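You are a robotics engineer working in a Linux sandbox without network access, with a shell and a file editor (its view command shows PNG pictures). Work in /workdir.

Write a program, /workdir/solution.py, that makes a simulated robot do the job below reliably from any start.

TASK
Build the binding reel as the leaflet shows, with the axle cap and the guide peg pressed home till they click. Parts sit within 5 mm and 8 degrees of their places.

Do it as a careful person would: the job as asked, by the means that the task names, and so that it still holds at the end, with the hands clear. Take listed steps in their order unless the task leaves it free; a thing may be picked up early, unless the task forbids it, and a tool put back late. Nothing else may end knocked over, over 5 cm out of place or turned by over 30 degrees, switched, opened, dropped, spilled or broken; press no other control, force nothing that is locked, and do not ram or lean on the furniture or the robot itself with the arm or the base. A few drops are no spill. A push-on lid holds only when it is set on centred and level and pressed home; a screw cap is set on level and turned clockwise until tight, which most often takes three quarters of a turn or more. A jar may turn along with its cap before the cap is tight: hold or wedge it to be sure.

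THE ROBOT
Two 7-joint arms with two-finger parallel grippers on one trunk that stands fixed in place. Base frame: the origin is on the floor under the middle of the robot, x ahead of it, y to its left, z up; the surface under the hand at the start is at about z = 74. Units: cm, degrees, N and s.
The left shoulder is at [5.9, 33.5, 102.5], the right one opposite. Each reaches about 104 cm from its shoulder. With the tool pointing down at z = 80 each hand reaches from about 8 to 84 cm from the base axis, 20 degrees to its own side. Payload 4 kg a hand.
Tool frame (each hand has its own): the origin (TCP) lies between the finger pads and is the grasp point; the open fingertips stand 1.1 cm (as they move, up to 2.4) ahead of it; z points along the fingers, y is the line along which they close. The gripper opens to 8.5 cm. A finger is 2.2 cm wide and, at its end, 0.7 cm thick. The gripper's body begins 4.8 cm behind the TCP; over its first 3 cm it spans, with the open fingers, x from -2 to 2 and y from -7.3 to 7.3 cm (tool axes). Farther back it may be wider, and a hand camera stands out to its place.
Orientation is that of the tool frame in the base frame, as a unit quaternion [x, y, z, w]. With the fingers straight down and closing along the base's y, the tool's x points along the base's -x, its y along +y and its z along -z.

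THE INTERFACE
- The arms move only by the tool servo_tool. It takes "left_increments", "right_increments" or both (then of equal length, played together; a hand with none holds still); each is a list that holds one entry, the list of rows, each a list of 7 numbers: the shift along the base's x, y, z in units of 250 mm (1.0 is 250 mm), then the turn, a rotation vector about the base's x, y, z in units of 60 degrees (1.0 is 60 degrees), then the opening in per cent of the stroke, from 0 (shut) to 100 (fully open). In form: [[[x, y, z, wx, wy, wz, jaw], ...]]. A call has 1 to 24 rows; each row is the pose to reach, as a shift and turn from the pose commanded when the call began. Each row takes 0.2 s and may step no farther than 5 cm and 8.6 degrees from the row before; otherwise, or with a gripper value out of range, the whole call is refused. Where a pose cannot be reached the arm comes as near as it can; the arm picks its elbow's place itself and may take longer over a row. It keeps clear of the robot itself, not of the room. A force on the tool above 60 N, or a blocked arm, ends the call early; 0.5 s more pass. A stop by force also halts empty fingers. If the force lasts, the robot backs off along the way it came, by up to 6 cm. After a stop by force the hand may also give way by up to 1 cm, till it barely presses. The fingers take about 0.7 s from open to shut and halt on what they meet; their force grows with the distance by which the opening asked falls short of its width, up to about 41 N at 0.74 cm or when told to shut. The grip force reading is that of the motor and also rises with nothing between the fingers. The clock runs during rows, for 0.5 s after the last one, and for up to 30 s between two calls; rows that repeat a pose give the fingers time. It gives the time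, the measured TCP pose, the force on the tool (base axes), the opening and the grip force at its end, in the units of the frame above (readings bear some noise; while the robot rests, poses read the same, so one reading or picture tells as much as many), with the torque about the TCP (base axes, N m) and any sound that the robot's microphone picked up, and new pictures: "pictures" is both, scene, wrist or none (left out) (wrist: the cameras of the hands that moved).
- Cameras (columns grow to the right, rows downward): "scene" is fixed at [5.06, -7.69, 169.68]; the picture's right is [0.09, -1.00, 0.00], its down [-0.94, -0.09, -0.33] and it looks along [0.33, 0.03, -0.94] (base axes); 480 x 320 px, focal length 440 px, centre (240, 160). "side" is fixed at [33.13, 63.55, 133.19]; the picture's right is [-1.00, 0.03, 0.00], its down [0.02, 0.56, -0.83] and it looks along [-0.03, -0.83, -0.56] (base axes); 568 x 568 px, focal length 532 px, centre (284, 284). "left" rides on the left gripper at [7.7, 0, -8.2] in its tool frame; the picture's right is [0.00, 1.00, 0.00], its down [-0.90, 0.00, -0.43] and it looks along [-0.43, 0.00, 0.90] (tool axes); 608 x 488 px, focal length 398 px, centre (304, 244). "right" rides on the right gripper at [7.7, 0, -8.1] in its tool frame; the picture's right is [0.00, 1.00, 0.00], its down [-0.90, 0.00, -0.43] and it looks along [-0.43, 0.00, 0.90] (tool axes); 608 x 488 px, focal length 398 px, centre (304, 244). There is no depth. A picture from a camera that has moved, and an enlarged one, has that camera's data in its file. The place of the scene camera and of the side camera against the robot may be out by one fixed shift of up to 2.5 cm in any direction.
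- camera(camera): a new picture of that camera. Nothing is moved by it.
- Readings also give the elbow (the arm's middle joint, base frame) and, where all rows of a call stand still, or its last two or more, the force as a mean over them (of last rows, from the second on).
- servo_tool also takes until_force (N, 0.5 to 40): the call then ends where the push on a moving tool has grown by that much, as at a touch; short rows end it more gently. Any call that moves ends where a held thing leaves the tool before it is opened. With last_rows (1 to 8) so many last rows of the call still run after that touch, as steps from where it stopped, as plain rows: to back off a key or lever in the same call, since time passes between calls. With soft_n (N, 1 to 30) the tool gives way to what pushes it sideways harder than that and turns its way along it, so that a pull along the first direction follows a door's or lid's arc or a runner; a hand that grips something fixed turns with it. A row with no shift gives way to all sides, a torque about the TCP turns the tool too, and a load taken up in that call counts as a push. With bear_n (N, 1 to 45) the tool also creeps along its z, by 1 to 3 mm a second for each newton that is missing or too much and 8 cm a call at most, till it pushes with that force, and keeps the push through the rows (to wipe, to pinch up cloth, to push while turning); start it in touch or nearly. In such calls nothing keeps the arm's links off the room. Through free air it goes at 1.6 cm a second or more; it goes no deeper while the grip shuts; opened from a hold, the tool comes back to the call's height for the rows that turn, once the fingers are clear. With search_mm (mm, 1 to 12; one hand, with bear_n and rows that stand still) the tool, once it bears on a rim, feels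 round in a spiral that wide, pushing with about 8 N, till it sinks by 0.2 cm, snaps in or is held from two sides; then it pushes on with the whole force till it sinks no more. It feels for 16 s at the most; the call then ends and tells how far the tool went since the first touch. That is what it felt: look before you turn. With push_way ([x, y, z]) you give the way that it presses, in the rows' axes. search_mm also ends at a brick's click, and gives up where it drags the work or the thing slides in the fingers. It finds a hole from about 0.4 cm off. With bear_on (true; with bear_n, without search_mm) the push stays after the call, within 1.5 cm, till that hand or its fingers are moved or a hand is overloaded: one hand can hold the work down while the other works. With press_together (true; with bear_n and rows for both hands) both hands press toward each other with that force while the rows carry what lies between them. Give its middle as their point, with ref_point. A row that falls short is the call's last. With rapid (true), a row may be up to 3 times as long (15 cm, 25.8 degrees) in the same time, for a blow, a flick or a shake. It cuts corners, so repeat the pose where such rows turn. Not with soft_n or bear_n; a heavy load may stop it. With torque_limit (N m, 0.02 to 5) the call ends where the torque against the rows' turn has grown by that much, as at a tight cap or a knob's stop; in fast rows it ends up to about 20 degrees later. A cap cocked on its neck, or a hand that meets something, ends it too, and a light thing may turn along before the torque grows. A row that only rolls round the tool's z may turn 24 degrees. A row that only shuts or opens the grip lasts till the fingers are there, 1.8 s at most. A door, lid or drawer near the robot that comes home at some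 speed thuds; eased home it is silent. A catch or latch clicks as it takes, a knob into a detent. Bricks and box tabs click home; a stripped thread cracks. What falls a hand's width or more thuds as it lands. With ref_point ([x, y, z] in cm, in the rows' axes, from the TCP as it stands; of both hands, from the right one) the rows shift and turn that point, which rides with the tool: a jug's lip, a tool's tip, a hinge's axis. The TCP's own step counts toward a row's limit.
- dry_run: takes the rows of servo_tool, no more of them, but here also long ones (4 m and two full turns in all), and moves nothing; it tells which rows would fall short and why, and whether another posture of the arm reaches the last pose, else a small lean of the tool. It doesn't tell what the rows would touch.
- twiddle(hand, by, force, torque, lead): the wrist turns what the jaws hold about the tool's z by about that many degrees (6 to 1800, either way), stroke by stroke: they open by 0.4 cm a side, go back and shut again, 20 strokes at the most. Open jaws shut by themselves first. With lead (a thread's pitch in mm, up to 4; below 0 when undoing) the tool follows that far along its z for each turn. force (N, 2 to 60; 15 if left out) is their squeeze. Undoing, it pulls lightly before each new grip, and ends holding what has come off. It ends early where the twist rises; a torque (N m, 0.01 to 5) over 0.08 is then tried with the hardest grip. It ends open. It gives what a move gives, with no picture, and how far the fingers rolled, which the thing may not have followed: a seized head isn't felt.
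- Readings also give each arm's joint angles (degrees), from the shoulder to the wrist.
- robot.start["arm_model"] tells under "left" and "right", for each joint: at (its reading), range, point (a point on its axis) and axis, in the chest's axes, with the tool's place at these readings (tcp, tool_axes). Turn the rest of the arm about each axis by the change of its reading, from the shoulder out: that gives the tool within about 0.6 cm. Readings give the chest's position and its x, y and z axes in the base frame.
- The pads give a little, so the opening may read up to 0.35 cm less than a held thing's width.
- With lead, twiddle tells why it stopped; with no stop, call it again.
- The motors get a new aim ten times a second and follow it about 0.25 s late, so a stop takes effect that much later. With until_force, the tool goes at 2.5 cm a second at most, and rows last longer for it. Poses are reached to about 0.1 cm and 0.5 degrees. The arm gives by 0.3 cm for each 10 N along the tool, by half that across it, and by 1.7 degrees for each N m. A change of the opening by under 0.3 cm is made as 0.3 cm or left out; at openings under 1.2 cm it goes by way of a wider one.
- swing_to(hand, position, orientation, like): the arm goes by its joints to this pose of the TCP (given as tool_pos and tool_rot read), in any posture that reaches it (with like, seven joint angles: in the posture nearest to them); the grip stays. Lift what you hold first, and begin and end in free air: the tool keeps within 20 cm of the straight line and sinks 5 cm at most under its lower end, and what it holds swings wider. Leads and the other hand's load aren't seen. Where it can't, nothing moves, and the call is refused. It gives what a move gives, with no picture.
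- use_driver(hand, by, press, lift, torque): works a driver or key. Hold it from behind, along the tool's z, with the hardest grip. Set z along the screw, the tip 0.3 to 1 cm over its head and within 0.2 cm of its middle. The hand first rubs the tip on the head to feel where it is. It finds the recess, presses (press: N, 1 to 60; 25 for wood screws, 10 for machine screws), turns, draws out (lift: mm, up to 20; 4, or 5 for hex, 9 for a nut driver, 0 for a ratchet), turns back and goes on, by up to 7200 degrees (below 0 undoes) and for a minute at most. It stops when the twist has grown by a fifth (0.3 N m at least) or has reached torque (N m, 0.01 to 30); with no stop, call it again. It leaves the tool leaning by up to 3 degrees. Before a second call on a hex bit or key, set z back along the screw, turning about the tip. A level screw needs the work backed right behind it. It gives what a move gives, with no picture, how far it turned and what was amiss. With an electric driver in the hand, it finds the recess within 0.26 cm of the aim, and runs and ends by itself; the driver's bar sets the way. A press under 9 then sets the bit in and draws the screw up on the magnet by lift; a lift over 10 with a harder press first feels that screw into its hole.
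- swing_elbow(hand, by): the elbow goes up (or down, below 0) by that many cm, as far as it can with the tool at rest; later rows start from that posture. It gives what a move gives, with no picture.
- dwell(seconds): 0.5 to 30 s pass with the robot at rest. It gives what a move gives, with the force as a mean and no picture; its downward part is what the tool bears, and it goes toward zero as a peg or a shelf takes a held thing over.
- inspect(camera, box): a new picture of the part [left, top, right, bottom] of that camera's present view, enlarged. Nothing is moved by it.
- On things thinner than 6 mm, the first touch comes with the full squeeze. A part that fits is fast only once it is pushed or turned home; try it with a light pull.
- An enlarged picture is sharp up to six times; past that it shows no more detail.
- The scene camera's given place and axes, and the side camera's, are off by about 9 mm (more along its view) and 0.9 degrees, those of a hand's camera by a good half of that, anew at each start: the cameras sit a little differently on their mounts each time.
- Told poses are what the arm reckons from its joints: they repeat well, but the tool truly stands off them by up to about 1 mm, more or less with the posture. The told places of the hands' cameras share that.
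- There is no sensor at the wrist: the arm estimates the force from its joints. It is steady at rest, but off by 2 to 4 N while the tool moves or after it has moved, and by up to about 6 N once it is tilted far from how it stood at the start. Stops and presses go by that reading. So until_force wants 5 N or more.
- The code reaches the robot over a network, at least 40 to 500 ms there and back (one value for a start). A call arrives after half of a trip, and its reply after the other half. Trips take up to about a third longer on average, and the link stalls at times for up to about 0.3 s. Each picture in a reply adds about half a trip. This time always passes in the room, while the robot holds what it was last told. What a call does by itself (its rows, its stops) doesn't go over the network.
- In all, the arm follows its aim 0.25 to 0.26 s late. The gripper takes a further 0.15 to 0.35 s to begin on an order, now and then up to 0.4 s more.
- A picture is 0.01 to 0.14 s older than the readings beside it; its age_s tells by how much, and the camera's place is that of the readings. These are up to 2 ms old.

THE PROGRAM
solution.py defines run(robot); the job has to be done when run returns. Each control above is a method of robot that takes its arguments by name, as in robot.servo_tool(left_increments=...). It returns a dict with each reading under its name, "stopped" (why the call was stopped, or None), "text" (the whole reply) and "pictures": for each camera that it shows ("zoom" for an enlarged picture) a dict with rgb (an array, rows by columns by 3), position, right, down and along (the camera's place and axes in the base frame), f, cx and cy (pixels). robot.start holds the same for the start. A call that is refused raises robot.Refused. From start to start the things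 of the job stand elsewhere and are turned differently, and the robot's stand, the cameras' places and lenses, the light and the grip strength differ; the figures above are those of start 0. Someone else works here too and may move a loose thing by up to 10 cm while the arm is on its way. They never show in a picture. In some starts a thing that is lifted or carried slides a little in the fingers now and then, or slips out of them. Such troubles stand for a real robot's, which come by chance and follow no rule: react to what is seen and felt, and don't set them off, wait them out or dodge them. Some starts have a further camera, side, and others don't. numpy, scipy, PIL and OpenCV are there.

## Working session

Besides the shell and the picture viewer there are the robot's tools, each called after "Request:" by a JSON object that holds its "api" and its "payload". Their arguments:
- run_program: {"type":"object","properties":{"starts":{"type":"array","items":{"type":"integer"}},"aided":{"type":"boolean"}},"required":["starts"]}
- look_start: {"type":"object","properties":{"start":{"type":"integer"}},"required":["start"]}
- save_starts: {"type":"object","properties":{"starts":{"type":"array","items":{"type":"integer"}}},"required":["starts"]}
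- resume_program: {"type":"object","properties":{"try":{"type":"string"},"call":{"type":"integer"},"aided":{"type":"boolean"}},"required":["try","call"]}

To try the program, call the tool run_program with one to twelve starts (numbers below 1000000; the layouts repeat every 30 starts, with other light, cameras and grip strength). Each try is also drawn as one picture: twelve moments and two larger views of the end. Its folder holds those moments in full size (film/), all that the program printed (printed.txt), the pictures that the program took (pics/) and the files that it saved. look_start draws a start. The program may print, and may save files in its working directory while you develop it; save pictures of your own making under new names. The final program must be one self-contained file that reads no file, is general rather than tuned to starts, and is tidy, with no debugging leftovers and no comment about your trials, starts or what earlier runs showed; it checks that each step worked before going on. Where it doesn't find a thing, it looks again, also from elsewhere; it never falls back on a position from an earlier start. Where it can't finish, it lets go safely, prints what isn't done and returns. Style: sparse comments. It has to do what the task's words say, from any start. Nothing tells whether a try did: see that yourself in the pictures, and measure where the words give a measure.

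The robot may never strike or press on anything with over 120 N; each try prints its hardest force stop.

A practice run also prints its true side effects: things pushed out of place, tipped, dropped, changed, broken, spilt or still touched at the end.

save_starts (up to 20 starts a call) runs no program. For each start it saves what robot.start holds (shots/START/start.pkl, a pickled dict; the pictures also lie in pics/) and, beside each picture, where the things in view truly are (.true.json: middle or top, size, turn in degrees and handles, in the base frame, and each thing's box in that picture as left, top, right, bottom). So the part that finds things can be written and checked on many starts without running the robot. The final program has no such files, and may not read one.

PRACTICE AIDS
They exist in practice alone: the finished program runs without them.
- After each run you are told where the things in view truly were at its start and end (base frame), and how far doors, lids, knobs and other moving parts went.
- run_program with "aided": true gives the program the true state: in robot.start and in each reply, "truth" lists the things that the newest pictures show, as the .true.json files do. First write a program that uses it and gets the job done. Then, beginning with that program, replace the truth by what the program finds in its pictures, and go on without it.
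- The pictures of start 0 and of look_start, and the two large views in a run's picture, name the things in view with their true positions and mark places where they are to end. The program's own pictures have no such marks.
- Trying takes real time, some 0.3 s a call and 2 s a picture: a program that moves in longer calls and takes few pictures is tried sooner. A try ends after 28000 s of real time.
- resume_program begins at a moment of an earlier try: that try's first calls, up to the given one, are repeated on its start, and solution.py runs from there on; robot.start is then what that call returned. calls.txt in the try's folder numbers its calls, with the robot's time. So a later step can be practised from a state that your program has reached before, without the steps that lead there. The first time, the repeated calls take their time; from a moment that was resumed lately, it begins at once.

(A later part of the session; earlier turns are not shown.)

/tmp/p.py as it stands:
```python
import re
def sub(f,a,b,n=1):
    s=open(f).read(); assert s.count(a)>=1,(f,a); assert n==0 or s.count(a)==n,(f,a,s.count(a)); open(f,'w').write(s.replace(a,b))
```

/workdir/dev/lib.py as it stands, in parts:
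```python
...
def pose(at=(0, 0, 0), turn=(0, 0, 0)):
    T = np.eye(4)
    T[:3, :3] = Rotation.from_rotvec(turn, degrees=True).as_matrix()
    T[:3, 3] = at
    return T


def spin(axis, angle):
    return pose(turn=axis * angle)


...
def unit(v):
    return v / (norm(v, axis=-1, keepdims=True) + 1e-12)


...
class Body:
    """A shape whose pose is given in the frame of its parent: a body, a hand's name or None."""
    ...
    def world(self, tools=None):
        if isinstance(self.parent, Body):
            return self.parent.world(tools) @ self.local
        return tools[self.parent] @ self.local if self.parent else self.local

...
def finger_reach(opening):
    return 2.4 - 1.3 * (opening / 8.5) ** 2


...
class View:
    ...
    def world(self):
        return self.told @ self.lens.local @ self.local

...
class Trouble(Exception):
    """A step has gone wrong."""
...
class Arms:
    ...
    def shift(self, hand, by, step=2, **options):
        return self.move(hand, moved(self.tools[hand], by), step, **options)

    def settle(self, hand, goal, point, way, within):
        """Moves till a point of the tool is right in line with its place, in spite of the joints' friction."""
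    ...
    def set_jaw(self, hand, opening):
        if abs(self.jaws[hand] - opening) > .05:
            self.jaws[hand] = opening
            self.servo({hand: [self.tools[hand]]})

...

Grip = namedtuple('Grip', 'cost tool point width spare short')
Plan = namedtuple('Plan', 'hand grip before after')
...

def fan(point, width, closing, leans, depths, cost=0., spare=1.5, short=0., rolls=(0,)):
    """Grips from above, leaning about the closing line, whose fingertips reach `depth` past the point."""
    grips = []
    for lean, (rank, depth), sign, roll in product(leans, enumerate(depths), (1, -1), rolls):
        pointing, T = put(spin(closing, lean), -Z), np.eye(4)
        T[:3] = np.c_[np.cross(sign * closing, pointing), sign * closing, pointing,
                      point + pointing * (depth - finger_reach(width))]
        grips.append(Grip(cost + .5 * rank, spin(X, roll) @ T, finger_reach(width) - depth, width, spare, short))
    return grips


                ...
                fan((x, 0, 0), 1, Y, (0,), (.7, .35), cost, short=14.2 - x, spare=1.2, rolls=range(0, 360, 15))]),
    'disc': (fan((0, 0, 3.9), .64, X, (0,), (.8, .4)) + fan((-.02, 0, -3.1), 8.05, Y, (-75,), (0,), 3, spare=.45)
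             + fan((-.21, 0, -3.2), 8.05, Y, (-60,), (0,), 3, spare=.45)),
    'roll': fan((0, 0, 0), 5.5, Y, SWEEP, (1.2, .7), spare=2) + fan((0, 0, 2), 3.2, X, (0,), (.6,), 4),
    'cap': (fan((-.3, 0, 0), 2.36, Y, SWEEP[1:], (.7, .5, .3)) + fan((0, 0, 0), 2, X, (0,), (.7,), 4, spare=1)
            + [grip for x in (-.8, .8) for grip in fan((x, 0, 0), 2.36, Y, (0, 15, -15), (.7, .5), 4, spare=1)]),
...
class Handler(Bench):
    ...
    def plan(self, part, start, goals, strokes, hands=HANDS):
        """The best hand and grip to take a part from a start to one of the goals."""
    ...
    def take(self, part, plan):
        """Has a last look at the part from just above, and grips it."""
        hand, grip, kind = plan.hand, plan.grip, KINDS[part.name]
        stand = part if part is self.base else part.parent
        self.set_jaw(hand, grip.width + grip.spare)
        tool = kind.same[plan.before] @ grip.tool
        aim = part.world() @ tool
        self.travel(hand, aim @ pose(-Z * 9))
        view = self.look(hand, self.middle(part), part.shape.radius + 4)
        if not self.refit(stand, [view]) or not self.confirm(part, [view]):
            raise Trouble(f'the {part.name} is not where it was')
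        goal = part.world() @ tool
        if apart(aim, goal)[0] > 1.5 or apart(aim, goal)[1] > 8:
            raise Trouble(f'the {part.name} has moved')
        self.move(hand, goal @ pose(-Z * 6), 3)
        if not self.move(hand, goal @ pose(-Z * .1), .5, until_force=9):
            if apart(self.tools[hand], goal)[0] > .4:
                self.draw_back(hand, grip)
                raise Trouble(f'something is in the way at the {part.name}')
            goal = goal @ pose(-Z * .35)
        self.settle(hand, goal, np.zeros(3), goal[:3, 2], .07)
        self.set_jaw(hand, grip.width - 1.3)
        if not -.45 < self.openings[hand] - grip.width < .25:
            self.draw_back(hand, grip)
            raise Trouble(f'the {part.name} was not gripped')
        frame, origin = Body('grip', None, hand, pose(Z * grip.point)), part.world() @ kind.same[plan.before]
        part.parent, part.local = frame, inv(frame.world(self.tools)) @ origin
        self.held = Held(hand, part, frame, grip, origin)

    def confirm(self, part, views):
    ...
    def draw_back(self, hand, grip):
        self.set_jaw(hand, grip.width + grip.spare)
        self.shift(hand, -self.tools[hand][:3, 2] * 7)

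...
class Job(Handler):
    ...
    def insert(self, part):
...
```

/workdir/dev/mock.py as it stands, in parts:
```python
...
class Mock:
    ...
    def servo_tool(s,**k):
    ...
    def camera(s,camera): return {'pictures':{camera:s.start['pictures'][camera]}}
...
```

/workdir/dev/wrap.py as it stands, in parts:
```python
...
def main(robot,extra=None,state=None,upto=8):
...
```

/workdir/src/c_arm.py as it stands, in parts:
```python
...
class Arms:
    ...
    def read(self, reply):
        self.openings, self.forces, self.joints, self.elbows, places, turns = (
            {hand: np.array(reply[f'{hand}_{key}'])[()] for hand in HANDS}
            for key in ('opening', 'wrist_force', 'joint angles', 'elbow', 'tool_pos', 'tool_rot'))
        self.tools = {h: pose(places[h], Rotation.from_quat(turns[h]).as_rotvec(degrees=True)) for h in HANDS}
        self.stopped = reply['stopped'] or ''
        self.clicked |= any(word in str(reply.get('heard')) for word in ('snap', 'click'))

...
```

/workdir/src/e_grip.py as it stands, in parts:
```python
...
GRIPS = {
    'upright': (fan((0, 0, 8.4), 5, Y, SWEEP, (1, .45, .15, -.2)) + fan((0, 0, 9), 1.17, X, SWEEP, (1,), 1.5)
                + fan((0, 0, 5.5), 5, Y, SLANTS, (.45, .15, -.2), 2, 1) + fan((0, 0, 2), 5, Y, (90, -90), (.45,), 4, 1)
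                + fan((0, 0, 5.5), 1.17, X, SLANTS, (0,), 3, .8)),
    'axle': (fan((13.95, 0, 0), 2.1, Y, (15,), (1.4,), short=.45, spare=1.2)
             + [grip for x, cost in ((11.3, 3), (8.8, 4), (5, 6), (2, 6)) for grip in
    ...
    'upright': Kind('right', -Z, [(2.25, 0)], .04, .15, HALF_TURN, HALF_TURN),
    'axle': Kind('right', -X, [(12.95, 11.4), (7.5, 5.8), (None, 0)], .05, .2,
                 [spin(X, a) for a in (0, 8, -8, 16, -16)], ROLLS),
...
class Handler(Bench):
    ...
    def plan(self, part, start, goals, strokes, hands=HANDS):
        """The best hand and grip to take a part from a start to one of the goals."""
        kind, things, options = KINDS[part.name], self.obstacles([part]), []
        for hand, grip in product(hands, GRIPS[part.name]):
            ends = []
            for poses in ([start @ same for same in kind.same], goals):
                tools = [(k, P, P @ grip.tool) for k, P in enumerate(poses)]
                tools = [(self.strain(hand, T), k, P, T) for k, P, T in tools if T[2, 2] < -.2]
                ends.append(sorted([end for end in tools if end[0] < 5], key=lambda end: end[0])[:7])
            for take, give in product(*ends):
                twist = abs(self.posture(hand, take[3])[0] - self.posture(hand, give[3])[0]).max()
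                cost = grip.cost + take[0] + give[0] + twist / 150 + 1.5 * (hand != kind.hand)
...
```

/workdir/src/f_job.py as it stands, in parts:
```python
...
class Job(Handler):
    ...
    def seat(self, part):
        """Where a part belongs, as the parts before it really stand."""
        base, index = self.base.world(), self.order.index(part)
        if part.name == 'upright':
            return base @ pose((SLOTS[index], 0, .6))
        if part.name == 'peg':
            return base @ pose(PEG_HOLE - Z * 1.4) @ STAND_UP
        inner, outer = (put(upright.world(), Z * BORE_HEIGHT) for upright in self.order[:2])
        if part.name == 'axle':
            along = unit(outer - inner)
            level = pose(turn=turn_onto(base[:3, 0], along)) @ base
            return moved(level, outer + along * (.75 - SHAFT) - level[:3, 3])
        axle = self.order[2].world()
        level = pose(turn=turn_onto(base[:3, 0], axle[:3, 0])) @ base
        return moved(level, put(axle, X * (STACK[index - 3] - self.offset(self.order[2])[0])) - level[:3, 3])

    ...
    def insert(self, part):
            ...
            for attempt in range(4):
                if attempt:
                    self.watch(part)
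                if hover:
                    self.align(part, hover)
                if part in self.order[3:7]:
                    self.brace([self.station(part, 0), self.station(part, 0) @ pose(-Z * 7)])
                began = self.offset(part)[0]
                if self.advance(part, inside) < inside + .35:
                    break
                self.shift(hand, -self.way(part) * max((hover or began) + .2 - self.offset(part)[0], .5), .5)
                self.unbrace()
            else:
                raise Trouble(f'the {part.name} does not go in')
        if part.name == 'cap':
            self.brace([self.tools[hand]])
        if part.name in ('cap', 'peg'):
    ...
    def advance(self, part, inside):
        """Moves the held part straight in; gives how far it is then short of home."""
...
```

View /tmp/m.png

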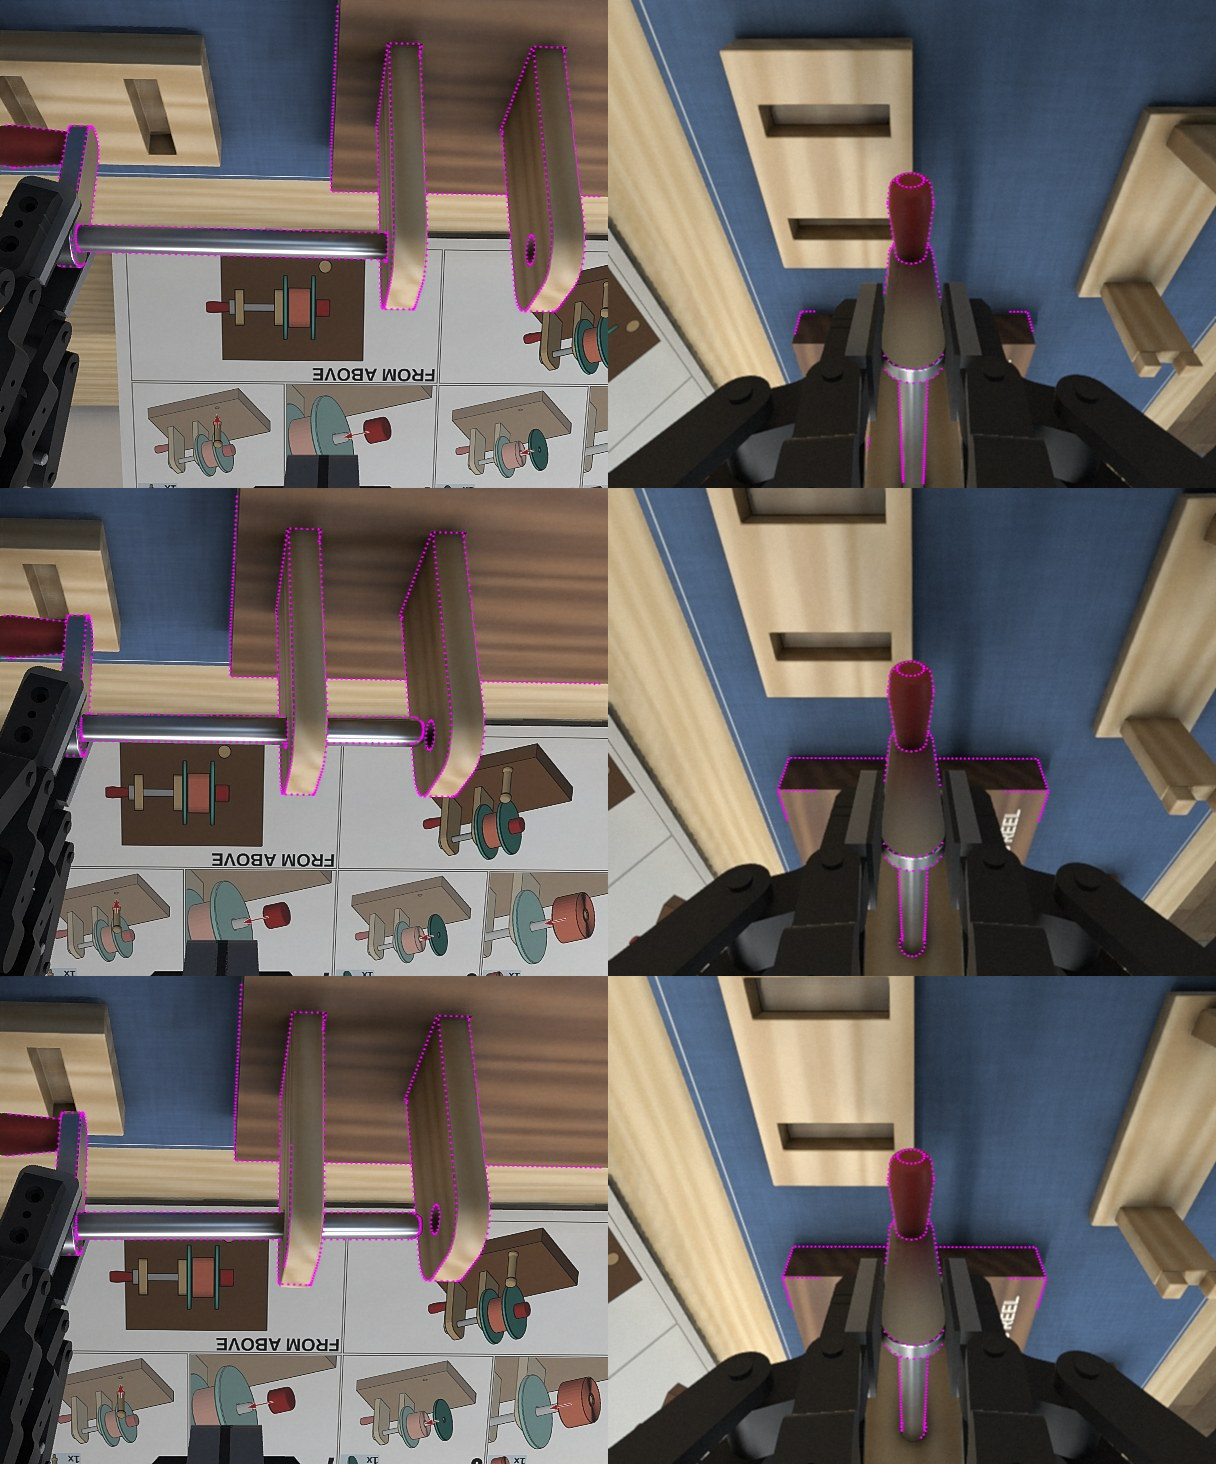

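```bash
cd /workdir; cat > /tmp/q.py <<'E'
exec(open('/tmp/p.py').read())
A,B,G,J=('src/c_arm.py','src/d_bench.py','src/e_grip.py','src/f_job.py')
sub(J,'''            along = unit(outer - inner)
''','''            along = unit(outer - inner) if part.parent is self.base else base[:3, 0]
            if self.held and (part.world(self.tools)[:3, 3] - outer) @ along < -2.5:
                outer = inner + along * (SLOTS[1] - SLOTS[0])  # the outer upright may ride on the axle
''')
sub(J,"if self.advance(part, inside) < inside + .35:","if self.advance(part, inside) < inside + max(.42 * (began - inside), .35):")
sub(G,"for hand, grip in product(hands, GRIPS[part.name]):","for hand, grip in product(hands, [grip for grip in GRIPS[part.name] if grip.short < 6 or not strokes]):")
sub(G,"(None, 0)], .05, .2,","(None, 0)], .05, .3,")
E
python3 /tmp/q.py; grep -n -e "!!" -e found -e "take disc" -e "jaw" -e "until_force': 9" -e "stop:" runs/030_start51/trace.txt | sed 's/  */ /g; s/ cpu.*//' | cut -c1-220 | sed -n '10,40p'
```

```text
212: 179 242.1 stop: stopped in row 6 (left hand): the held thing left the tool; the commanded pose is now the measured one
213: 179 242.1 !! Trouble the disc slipped from the fingers
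265: 201 273.2 found disc [64.45 19.79 79.56] x [ 0.03 -1. 0. ] z [0.16 0.01 0.99] | truth [([65.6, 29.0, 79.7], -165.0, 90), ([64.5, 19.7, 79.3], 1.0, 90)]
269: 201 273.2 take disc plan(left c0.0 w0.6)
275: 208 286.0 servo {'until_force': 9} l [-12.55 1.17 10.28] F[-0. -0. -0.]
277: 211 289.4 jaw left -0.66 -> 0.60
324: 250 335.9 servo {'until_force': 9} l [-24.13 -12.54 4.51] F[-0. 1. -0.]
326: 253 339.2 jaw left 4.20 -> 5.48
367: 281 373.0 take disc plan(left c0.0 w0.6)
373: 288 385.2 servo {'until_force': 9} l [-21.63 3.36 10.38] F[-1. -0. -1.]
375: 290 387.6 jaw left -0.66 -> 0.60
386: 298 398.3 stop: stopped in row 8 (left hand): the held thing left the tool; the commanded pose is now the measured one
387: 298 398.3 !! Trouble the disc slipped from the fingers
439: 319 427.6 found disc [60.99 19.2 77.1 ] x [-0.03 0.4 0.92] z [1. 0.03 0.01] | truth [([61.1, 19.1, 76.9], -122.0, 23), ([63.7, 6.1, 84.5], 4.0, 90)]
443: 319 427.6 take disc plan(left c3.0 w8.1)
449: 325 438.8 servo {'until_force': 9} l [-14.8 -1.25 2.75] F[-1. -0. -1.]
451: 330 445.2 !! Trouble the disc was not gripped
501: 349 473.6 found disc [60.58 19.17 76.83] x [-0.03 0.4 0.92] z [-0.96 0.24 -0.13] | truth [([60.7, 19.1, 76.8], -121.0, 23), ([63.7, 6.1, 84.5], 4.0, 90)]
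505: 349 473.6 take disc plan(left c3.0 w8.1)
513: 360 498.2 servo {'until_force': 9} l [-14.87 -1.34 2.52] F[-1. -1. -1.]
515: 364 503.5 !! Trouble the disc was not gripped
565: 383 530.5 found disc [60.11 19.07 77.1 ] x [ 0.03 -0.4 -0.92] z [-0.09 0.91 -0.4 ] | truth [([60.2, 19.0, 76.9], -118.0, 24), ([63.7, 6.1, 84.5], 4.0, 90)]
569: 383 530.5 take disc plan(left c3.0 w8.1)
577: 394 554.3 servo {'until_force': 9} l [-14.59 -1.48 2.62] F[-1. -2. -1.]
579: 396 556.5 jaw left 6.75 -> 8.16
626: 445 618.0 servo {'until_force': 9} l [-16.48 -13.22 3.78] F[ 1. 0. -0.]
628: 447 620.4 jaw left 1.06 -> 2.32
697: 509 696.5 servo {'until_force': 9} l [ -4.54 -16.04 7.97] F[-1. 1. 1.]
699: 512 699.7 jaw left 0.50 -> 1.76
```

```bash
cd /workdir; sed -n '324,331p' runs/030_start51/calls.txt | cut -c1-160; cat > solution.py <<'E'
import sys; sys.path.insert(0,'/workdir/dev')
from lib import *
def run(robot):
    def shot(n):
        p=robot.camera(camera='left')['pictures']['left']; cv2.imwrite(f'z{n}.png',p['rgb'][...,::-1])
    print(robot.start['left_opening'],robot.start['left_tool_pos'])
    shot(0)
    for k,w in enumerate((8.2,7.9,7.5,6.9)):
        r=robot.servo_tool(left_increments=[[[0]*6+[w/.085]]]); print(w,r['left_opening'],r['left_grasp_force'],r['left_wrist_force']); shot(k+1)
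E
```

```text
324 435.7 s servo_tool
325 438.8 s servo_tool
326 439.7 s servo_tool
327 440.7 s servo_tool
328 442.2 s servo_tool
329 443.7 s servo_tool
330 445.2 s servo_tool
331 445.4 s dry_run
```

Request:
{"api": "resume_program", "payload": {"try": "030_start51", "call": 327}}

```text
start 51: the program ran to its end; ended at 448 s after 9 calls; force stops 0; side effects: reel disc0 is still touched; picture: runs/031_start51/film.png
truly, at the start (base frame, cm): reel base middle [63.6, 7.2, 76.1], turned -87.0 degrees; reel upright middle [65.0, -13.2, 80.8], turned -91.0 degrees; reel upright middle [64.9, -18.8, 80.8], turned -91.0 degrees; crank axle middle [48.9, -14.3, 79.0], turned -88.0 degrees; reel disc middle [65.6, 29.0, 79.6], turned 4.0 degrees; reel disc middle [65.5, 25.0, 79.6], turned 4.0 degrees; coral binding roll middle [49.6, 30.2, 78.3], turned 58.0 degrees; axle cap middle [49.5, 22.2, 76.8], turned 168.0 degrees; guide peg middle [47.3, 10.3, 79.0], turned -91.0 degrees; roll rest middle [49.6, 26.2, 75.3], turned -91.0 degrees; axle rest middle [49.0, -12.8, 78.0], turned -91.0 degrees; disc holder middle [65.6, 27.0, 76.1], turned -91.0 degrees; peg holder middle [47.3, 10.3, 75.8], turned -91.0 degrees; upright holder middle [64.9, -16.0, 75.6], turned -91.0 degrees; blue project board middle [56.7, 6.1, 74.4], turned -91.0 degrees
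truly, at the end (base frame, cm): reel base middle [63.6, 7.2, 76.1], turned -87.0 degrees; reel upright middle [63.7, 5.2, 81.0], turned -86.0 degrees; reel upright middle [64.0, -0.3, 81.0], turned -87.0 degrees; crank axle middle [63.8, 3.5, 82.7], turned 102.0 degrees; reel disc middle [60.8, 18.5, 77.0], turned -119.0 degrees; reel disc middle [63.7, 6.1, 84.5], turned 4.0 degrees; coral binding roll middle [63.6, 8.0, 84.5], turned 4.0 degrees; axle cap middle [49.5, 22.2, 76.8], turned 160.0 degrees; guide peg middle [47.3, 10.3, 79.0], turned -91.0 degrees; disc holder middle [65.6, 27.0, 76.1], turned -91.0 degrees; roll rest middle [49.5, 26.2, 75.3], turned -91.0 degrees; blue project board middle [56.8, 6.1, 74.4], turned -91.0 degrees; peg holder middle [47.3, 10.3, 75.8], turned -91.0 degrees; binding reel leaflet middle [84.3, 5.4, 87.3], turned -91.0 degrees; axle rest middle [49.0, -12.8, 78.0], turned -91.0 degrees; upright holder middle [64.9, -16.0, 75.6], turned -91.0 degrees
8.52 [61.44, 21.96, 77.32]
8.2 8.24 0.1 [0.3, 0.9, -0.3]
7.9 7.96 1.2 [0.3, 1.1, 0.0]
7.5 7.36 0.2 [0.4, 0.9, -0.3]
6.9 6.96 0.7 [0.3, 1.2, 0.0]
```

```bash
cd /workdir; d=$(ls -d runs/031*); python3 -c "
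import cv2,numpy as np
ims=[cv2.imread('$d/z%d.png'%k)[170:] for k in (0,2,3,4)]
cv2.imwrite('/tmp/m.png',np.vstack([np.hstack(ims[:2]),np.hstack(ims[2:])]))"
```

```text
(no output)
```

View /tmp/m.png

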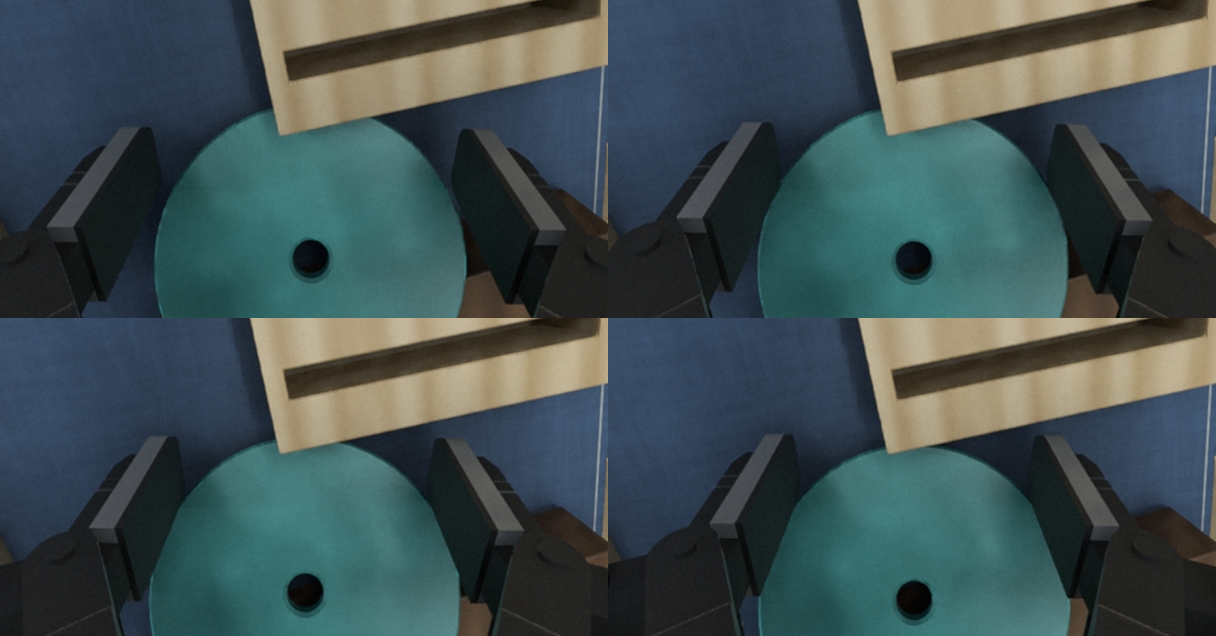

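```bash
cd /workdir; cat > /tmp/q.py <<'E'
exec(open('/tmp/p.py').read())
A,B,G,J=('src/c_arm.py','src/d_bench.py','src/e_grip.py','src/f_job.py')
sub(G,"Grip = namedtuple('Grip', 'cost tool point width spare short')","# short: how far from home the part has to be let go; creep: a last shift before the fingers shut.\nGrip = namedtuple('Grip', 'cost tool point width spare short creep')")
sub(G,"short=0., rolls=(0,)):","short=0., rolls=(0,), creep=None):")
sub(G,"grips.append(Grip(cost + .5 * rank, spin(X, roll) @ T, finger_reach(width) - depth, width, spare, short))","grips.append(Grip(cost + .5 * rank, spin(X, roll) @ T, finger_reach(width) - depth, width, spare, short, creep))")
sub(G,'''    'disc': (fan((0, 0, 3.9), .64, X, (0,), (.8, .4)) + fan((-.02, 0, -3.1), 8.05, Y, (-75,), (0,), 3, spare=.45)
             + fan((-.21, 0, -3.2), 8.05, Y, (-60,), (0,), 3, spare=.45)),
''','''    'disc': (fan((0, 0, 3.9), .64, X, (0,), (.8, .4))
             + fan((-.02, 0, -3.3), 8.3, Y, (-75,), (0,), 3, .2, creep=(.2, 0, .8))
             + fan((-.21, 0, -3.4), 8.3, Y, (-60,), (0,), 3, .2, creep=(.2, 0, .8))),
''')
sub(G,'''            goal = goal @ pose(-Z * .35)
        self.settle(hand, goal, np.zeros(3), goal[:3, 2], .07)
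        self.set_jaw(hand, grip.width - 1.3)
        if not -.45 < self.openings[hand] - grip.width < .25:
            self.draw_back(hand, grip)
            raise Trouble(f'the {part.name} was not gripped')
        frame, origin = Body('grip', None, hand, pose(Z * grip.point)), part.world() @ kind.same[plan.before]
''','''            goal = goal @ pose(-Z * .35)
        self.settle(hand, goal, np.zeros(3), goal[:3, 2], .07)
        frame, origin = Body('grip', None, hand, pose(Z * grip.point)), part.world() @ kind.same[plan.before]
        if grip.creep:
            self.shift(hand, origin[:3, :3] @ grip.creep, .15)
        self.set_jaw(hand, grip.width - 1.3)
        if not -.45 < self.openings[hand] - grip.width < .25:
            self.draw_back(hand, grip)
            raise Trouble(f'the {part.name} was not gripped')
''')
E
python3 /tmp/q.py; python3 dev/build.py; cat > solution.py <<'E'
import sys; sys.path.insert(0,'/workdir/dev')
import wrap
from lib import *
def run(robot): wrap.main(robot,None,('030_start51',319),upto=6)
E
grep -c . runs/030_start51/calls.txt; ls runs/030_start51/fits/*.pkl | tr '\n' ' '| sed 's/runs[^ ]*state//g'
```

```text
575
162.pkl 179.pkl 201.pkl 243.pkl 281.pkl 298.pkl 319.pkl 330.pkl 349.pkl 36.pkl 364.pkl 383.pkl 437.pkl 501.pkl 570.pkl 73.pkl 97.pkl 
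```

Request:
{"api": "resume_program", "payload": {"try": "030_start51", "call": 319, "aided": true}}

```text
start 51: the program ran to its end; ended at 500 s after 54 calls; force stops 0; side effects: none; picture: runs/032_start51/film.png
truly, at the start (base frame, cm): reel base middle [63.6, 7.2, 76.1], turned -87.0 degrees; reel upright middle [65.0, -13.2, 80.8], turned -91.0 degrees; reel upright middle [64.9, -18.8, 80.8], turned -91.0 degrees; crank axle middle [48.9, -14.3, 79.0], turned -88.0 degrees; reel disc middle [65.6, 29.0, 79.6], turned 4.0 degrees; reel disc middle [65.5, 25.0, 79.6], turned 4.0 degrees; coral binding roll middle [49.6, 30.2, 78.3], turned 58.0 degrees; axle cap middle [49.5, 22.2, 76.8], turned 168.0 degrees; guide peg middle [47.3, 10.3, 79.0], turned -91.0 degrees; roll rest middle [49.6, 26.2, 75.3], turned -91.0 degrees; axle rest middle [49.0, -12.8, 78.0], turned -91.0 degrees; disc holder middle [65.6, 27.0, 76.1], turned -91.0 degrees; peg holder middle [47.3, 10.3, 75.8], turned -91.0 degrees; upright holder middle [64.9, -16.0, 75.6], turned -91.0 degrees; blue project board middle [56.7, 6.1, 74.4], turned -91.0 degrees
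truly, at the end (base frame, cm): reel base middle [63.6, 7.2, 76.1], turned -87.0 degrees; reel upright middle [63.7, 5.2, 81.0], turned -86.0 degrees; reel upright middle [64.0, -0.2, 81.0], turned -87.0 degrees; crank axle middle [63.8, 3.6, 82.7], turned 150.0 degrees; reel disc middle [63.4, 10.0, 84.5], turned 6.0 degrees; reel disc middle [63.7, 6.1, 84.5], turned 5.0 degrees; coral binding roll middle [63.5, 8.0, 84.5], turned 9.0 degrees; axle cap middle [49.5, 22.2, 76.8], turned 160.0 degrees; guide peg middle [47.3, 10.3, 79.0], turned -91.0 degrees; disc holder middle [65.6, 27.0, 76.1], turned -91.0 degrees; blue project board middle [56.8, 6.1, 74.4], turned -91.0 degrees; roll rest middle [49.5, 26.2, 75.3], turned -91.0 degrees; upright holder middle [64.9, -16.0, 75.6], turned -91.0 degrees; peg holder middle [47.3, 10.3, 75.8], turned -91.0 degrees; axle rest middle [49.0, -12.8, 78.0], turned -91.0 degrees; binding reel leaflet middle [84.3, 5.4, 87.3], turned -91.0 degrees
calls 373 t 499 real 133 cpu 9 done 6
```

```bash
cd /workdir; grep -e jaw -e '!!' -e measure -e "grip\[" runs/032*/trace.txt | sed 's/  */ /g' | cut -c1-170 | head -20
```

```text
 333 453.9 jaw left 7.00 -> 8.40
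 339 461.0 fit#6 disc:0.89/37 | grip[ 0.55 0.01 0.11 0.13 -1.66 0.05]
 339 461.0 fit#7 disc:0.89/37 | grip[ 0.55 0.01 0.11 0.13 -1.66 0.05]
 343 465.7 measure disc 0.10 -> (3.54 0.36 2.23) cpu0.4
 353 475.9 measure disc -> (2.40 0.08 0.08) cpu0.4
 359 480.4 measure disc -> (2.43 0.08 0.20) cpu0.4
 368 494.2 measure disc 0.10 -> (-0.03 0.09 0.36) cpu0.3
 373 499.3 measure disc 0.10 -> (-0.26 0.06 0.74) cpu0.3
```

```bash
cd /workdir; ls; wc -l src/*; ls dev; ls runs | tail -8; cat dev/build.py
```

```text
dev
pics
runs
shots
solution.py
src
start0
  219 src/a_geom.py
  384 src/b_vision.py
  222 src/c_arm.py
  246 src/d_bench.py
  284 src/e_grip.py
  416 src/f_job.py
 1771 total
__pycache__
build.py
cover.py
dims.py
fm.py
lib.py
mock.py
mockall.sh
mont.py
ortho.py
probe.py
probe_full.py
st.py
stub.py
tagm.py
tr.sh
vt.py
wrap.py
030_start47
030_start48
030_start49
030_start50
030_start51
030_start52
031_start51
032_start51
import glob,sys
src=''.join(open(f).read() for f in sorted(glob.glob('/workdir/src/*.py')))
open('/workdir/dev/lib.py','w').write(src)
if 'final' in sys.argv: open('/workdir/solution.py','w').write(src)
```

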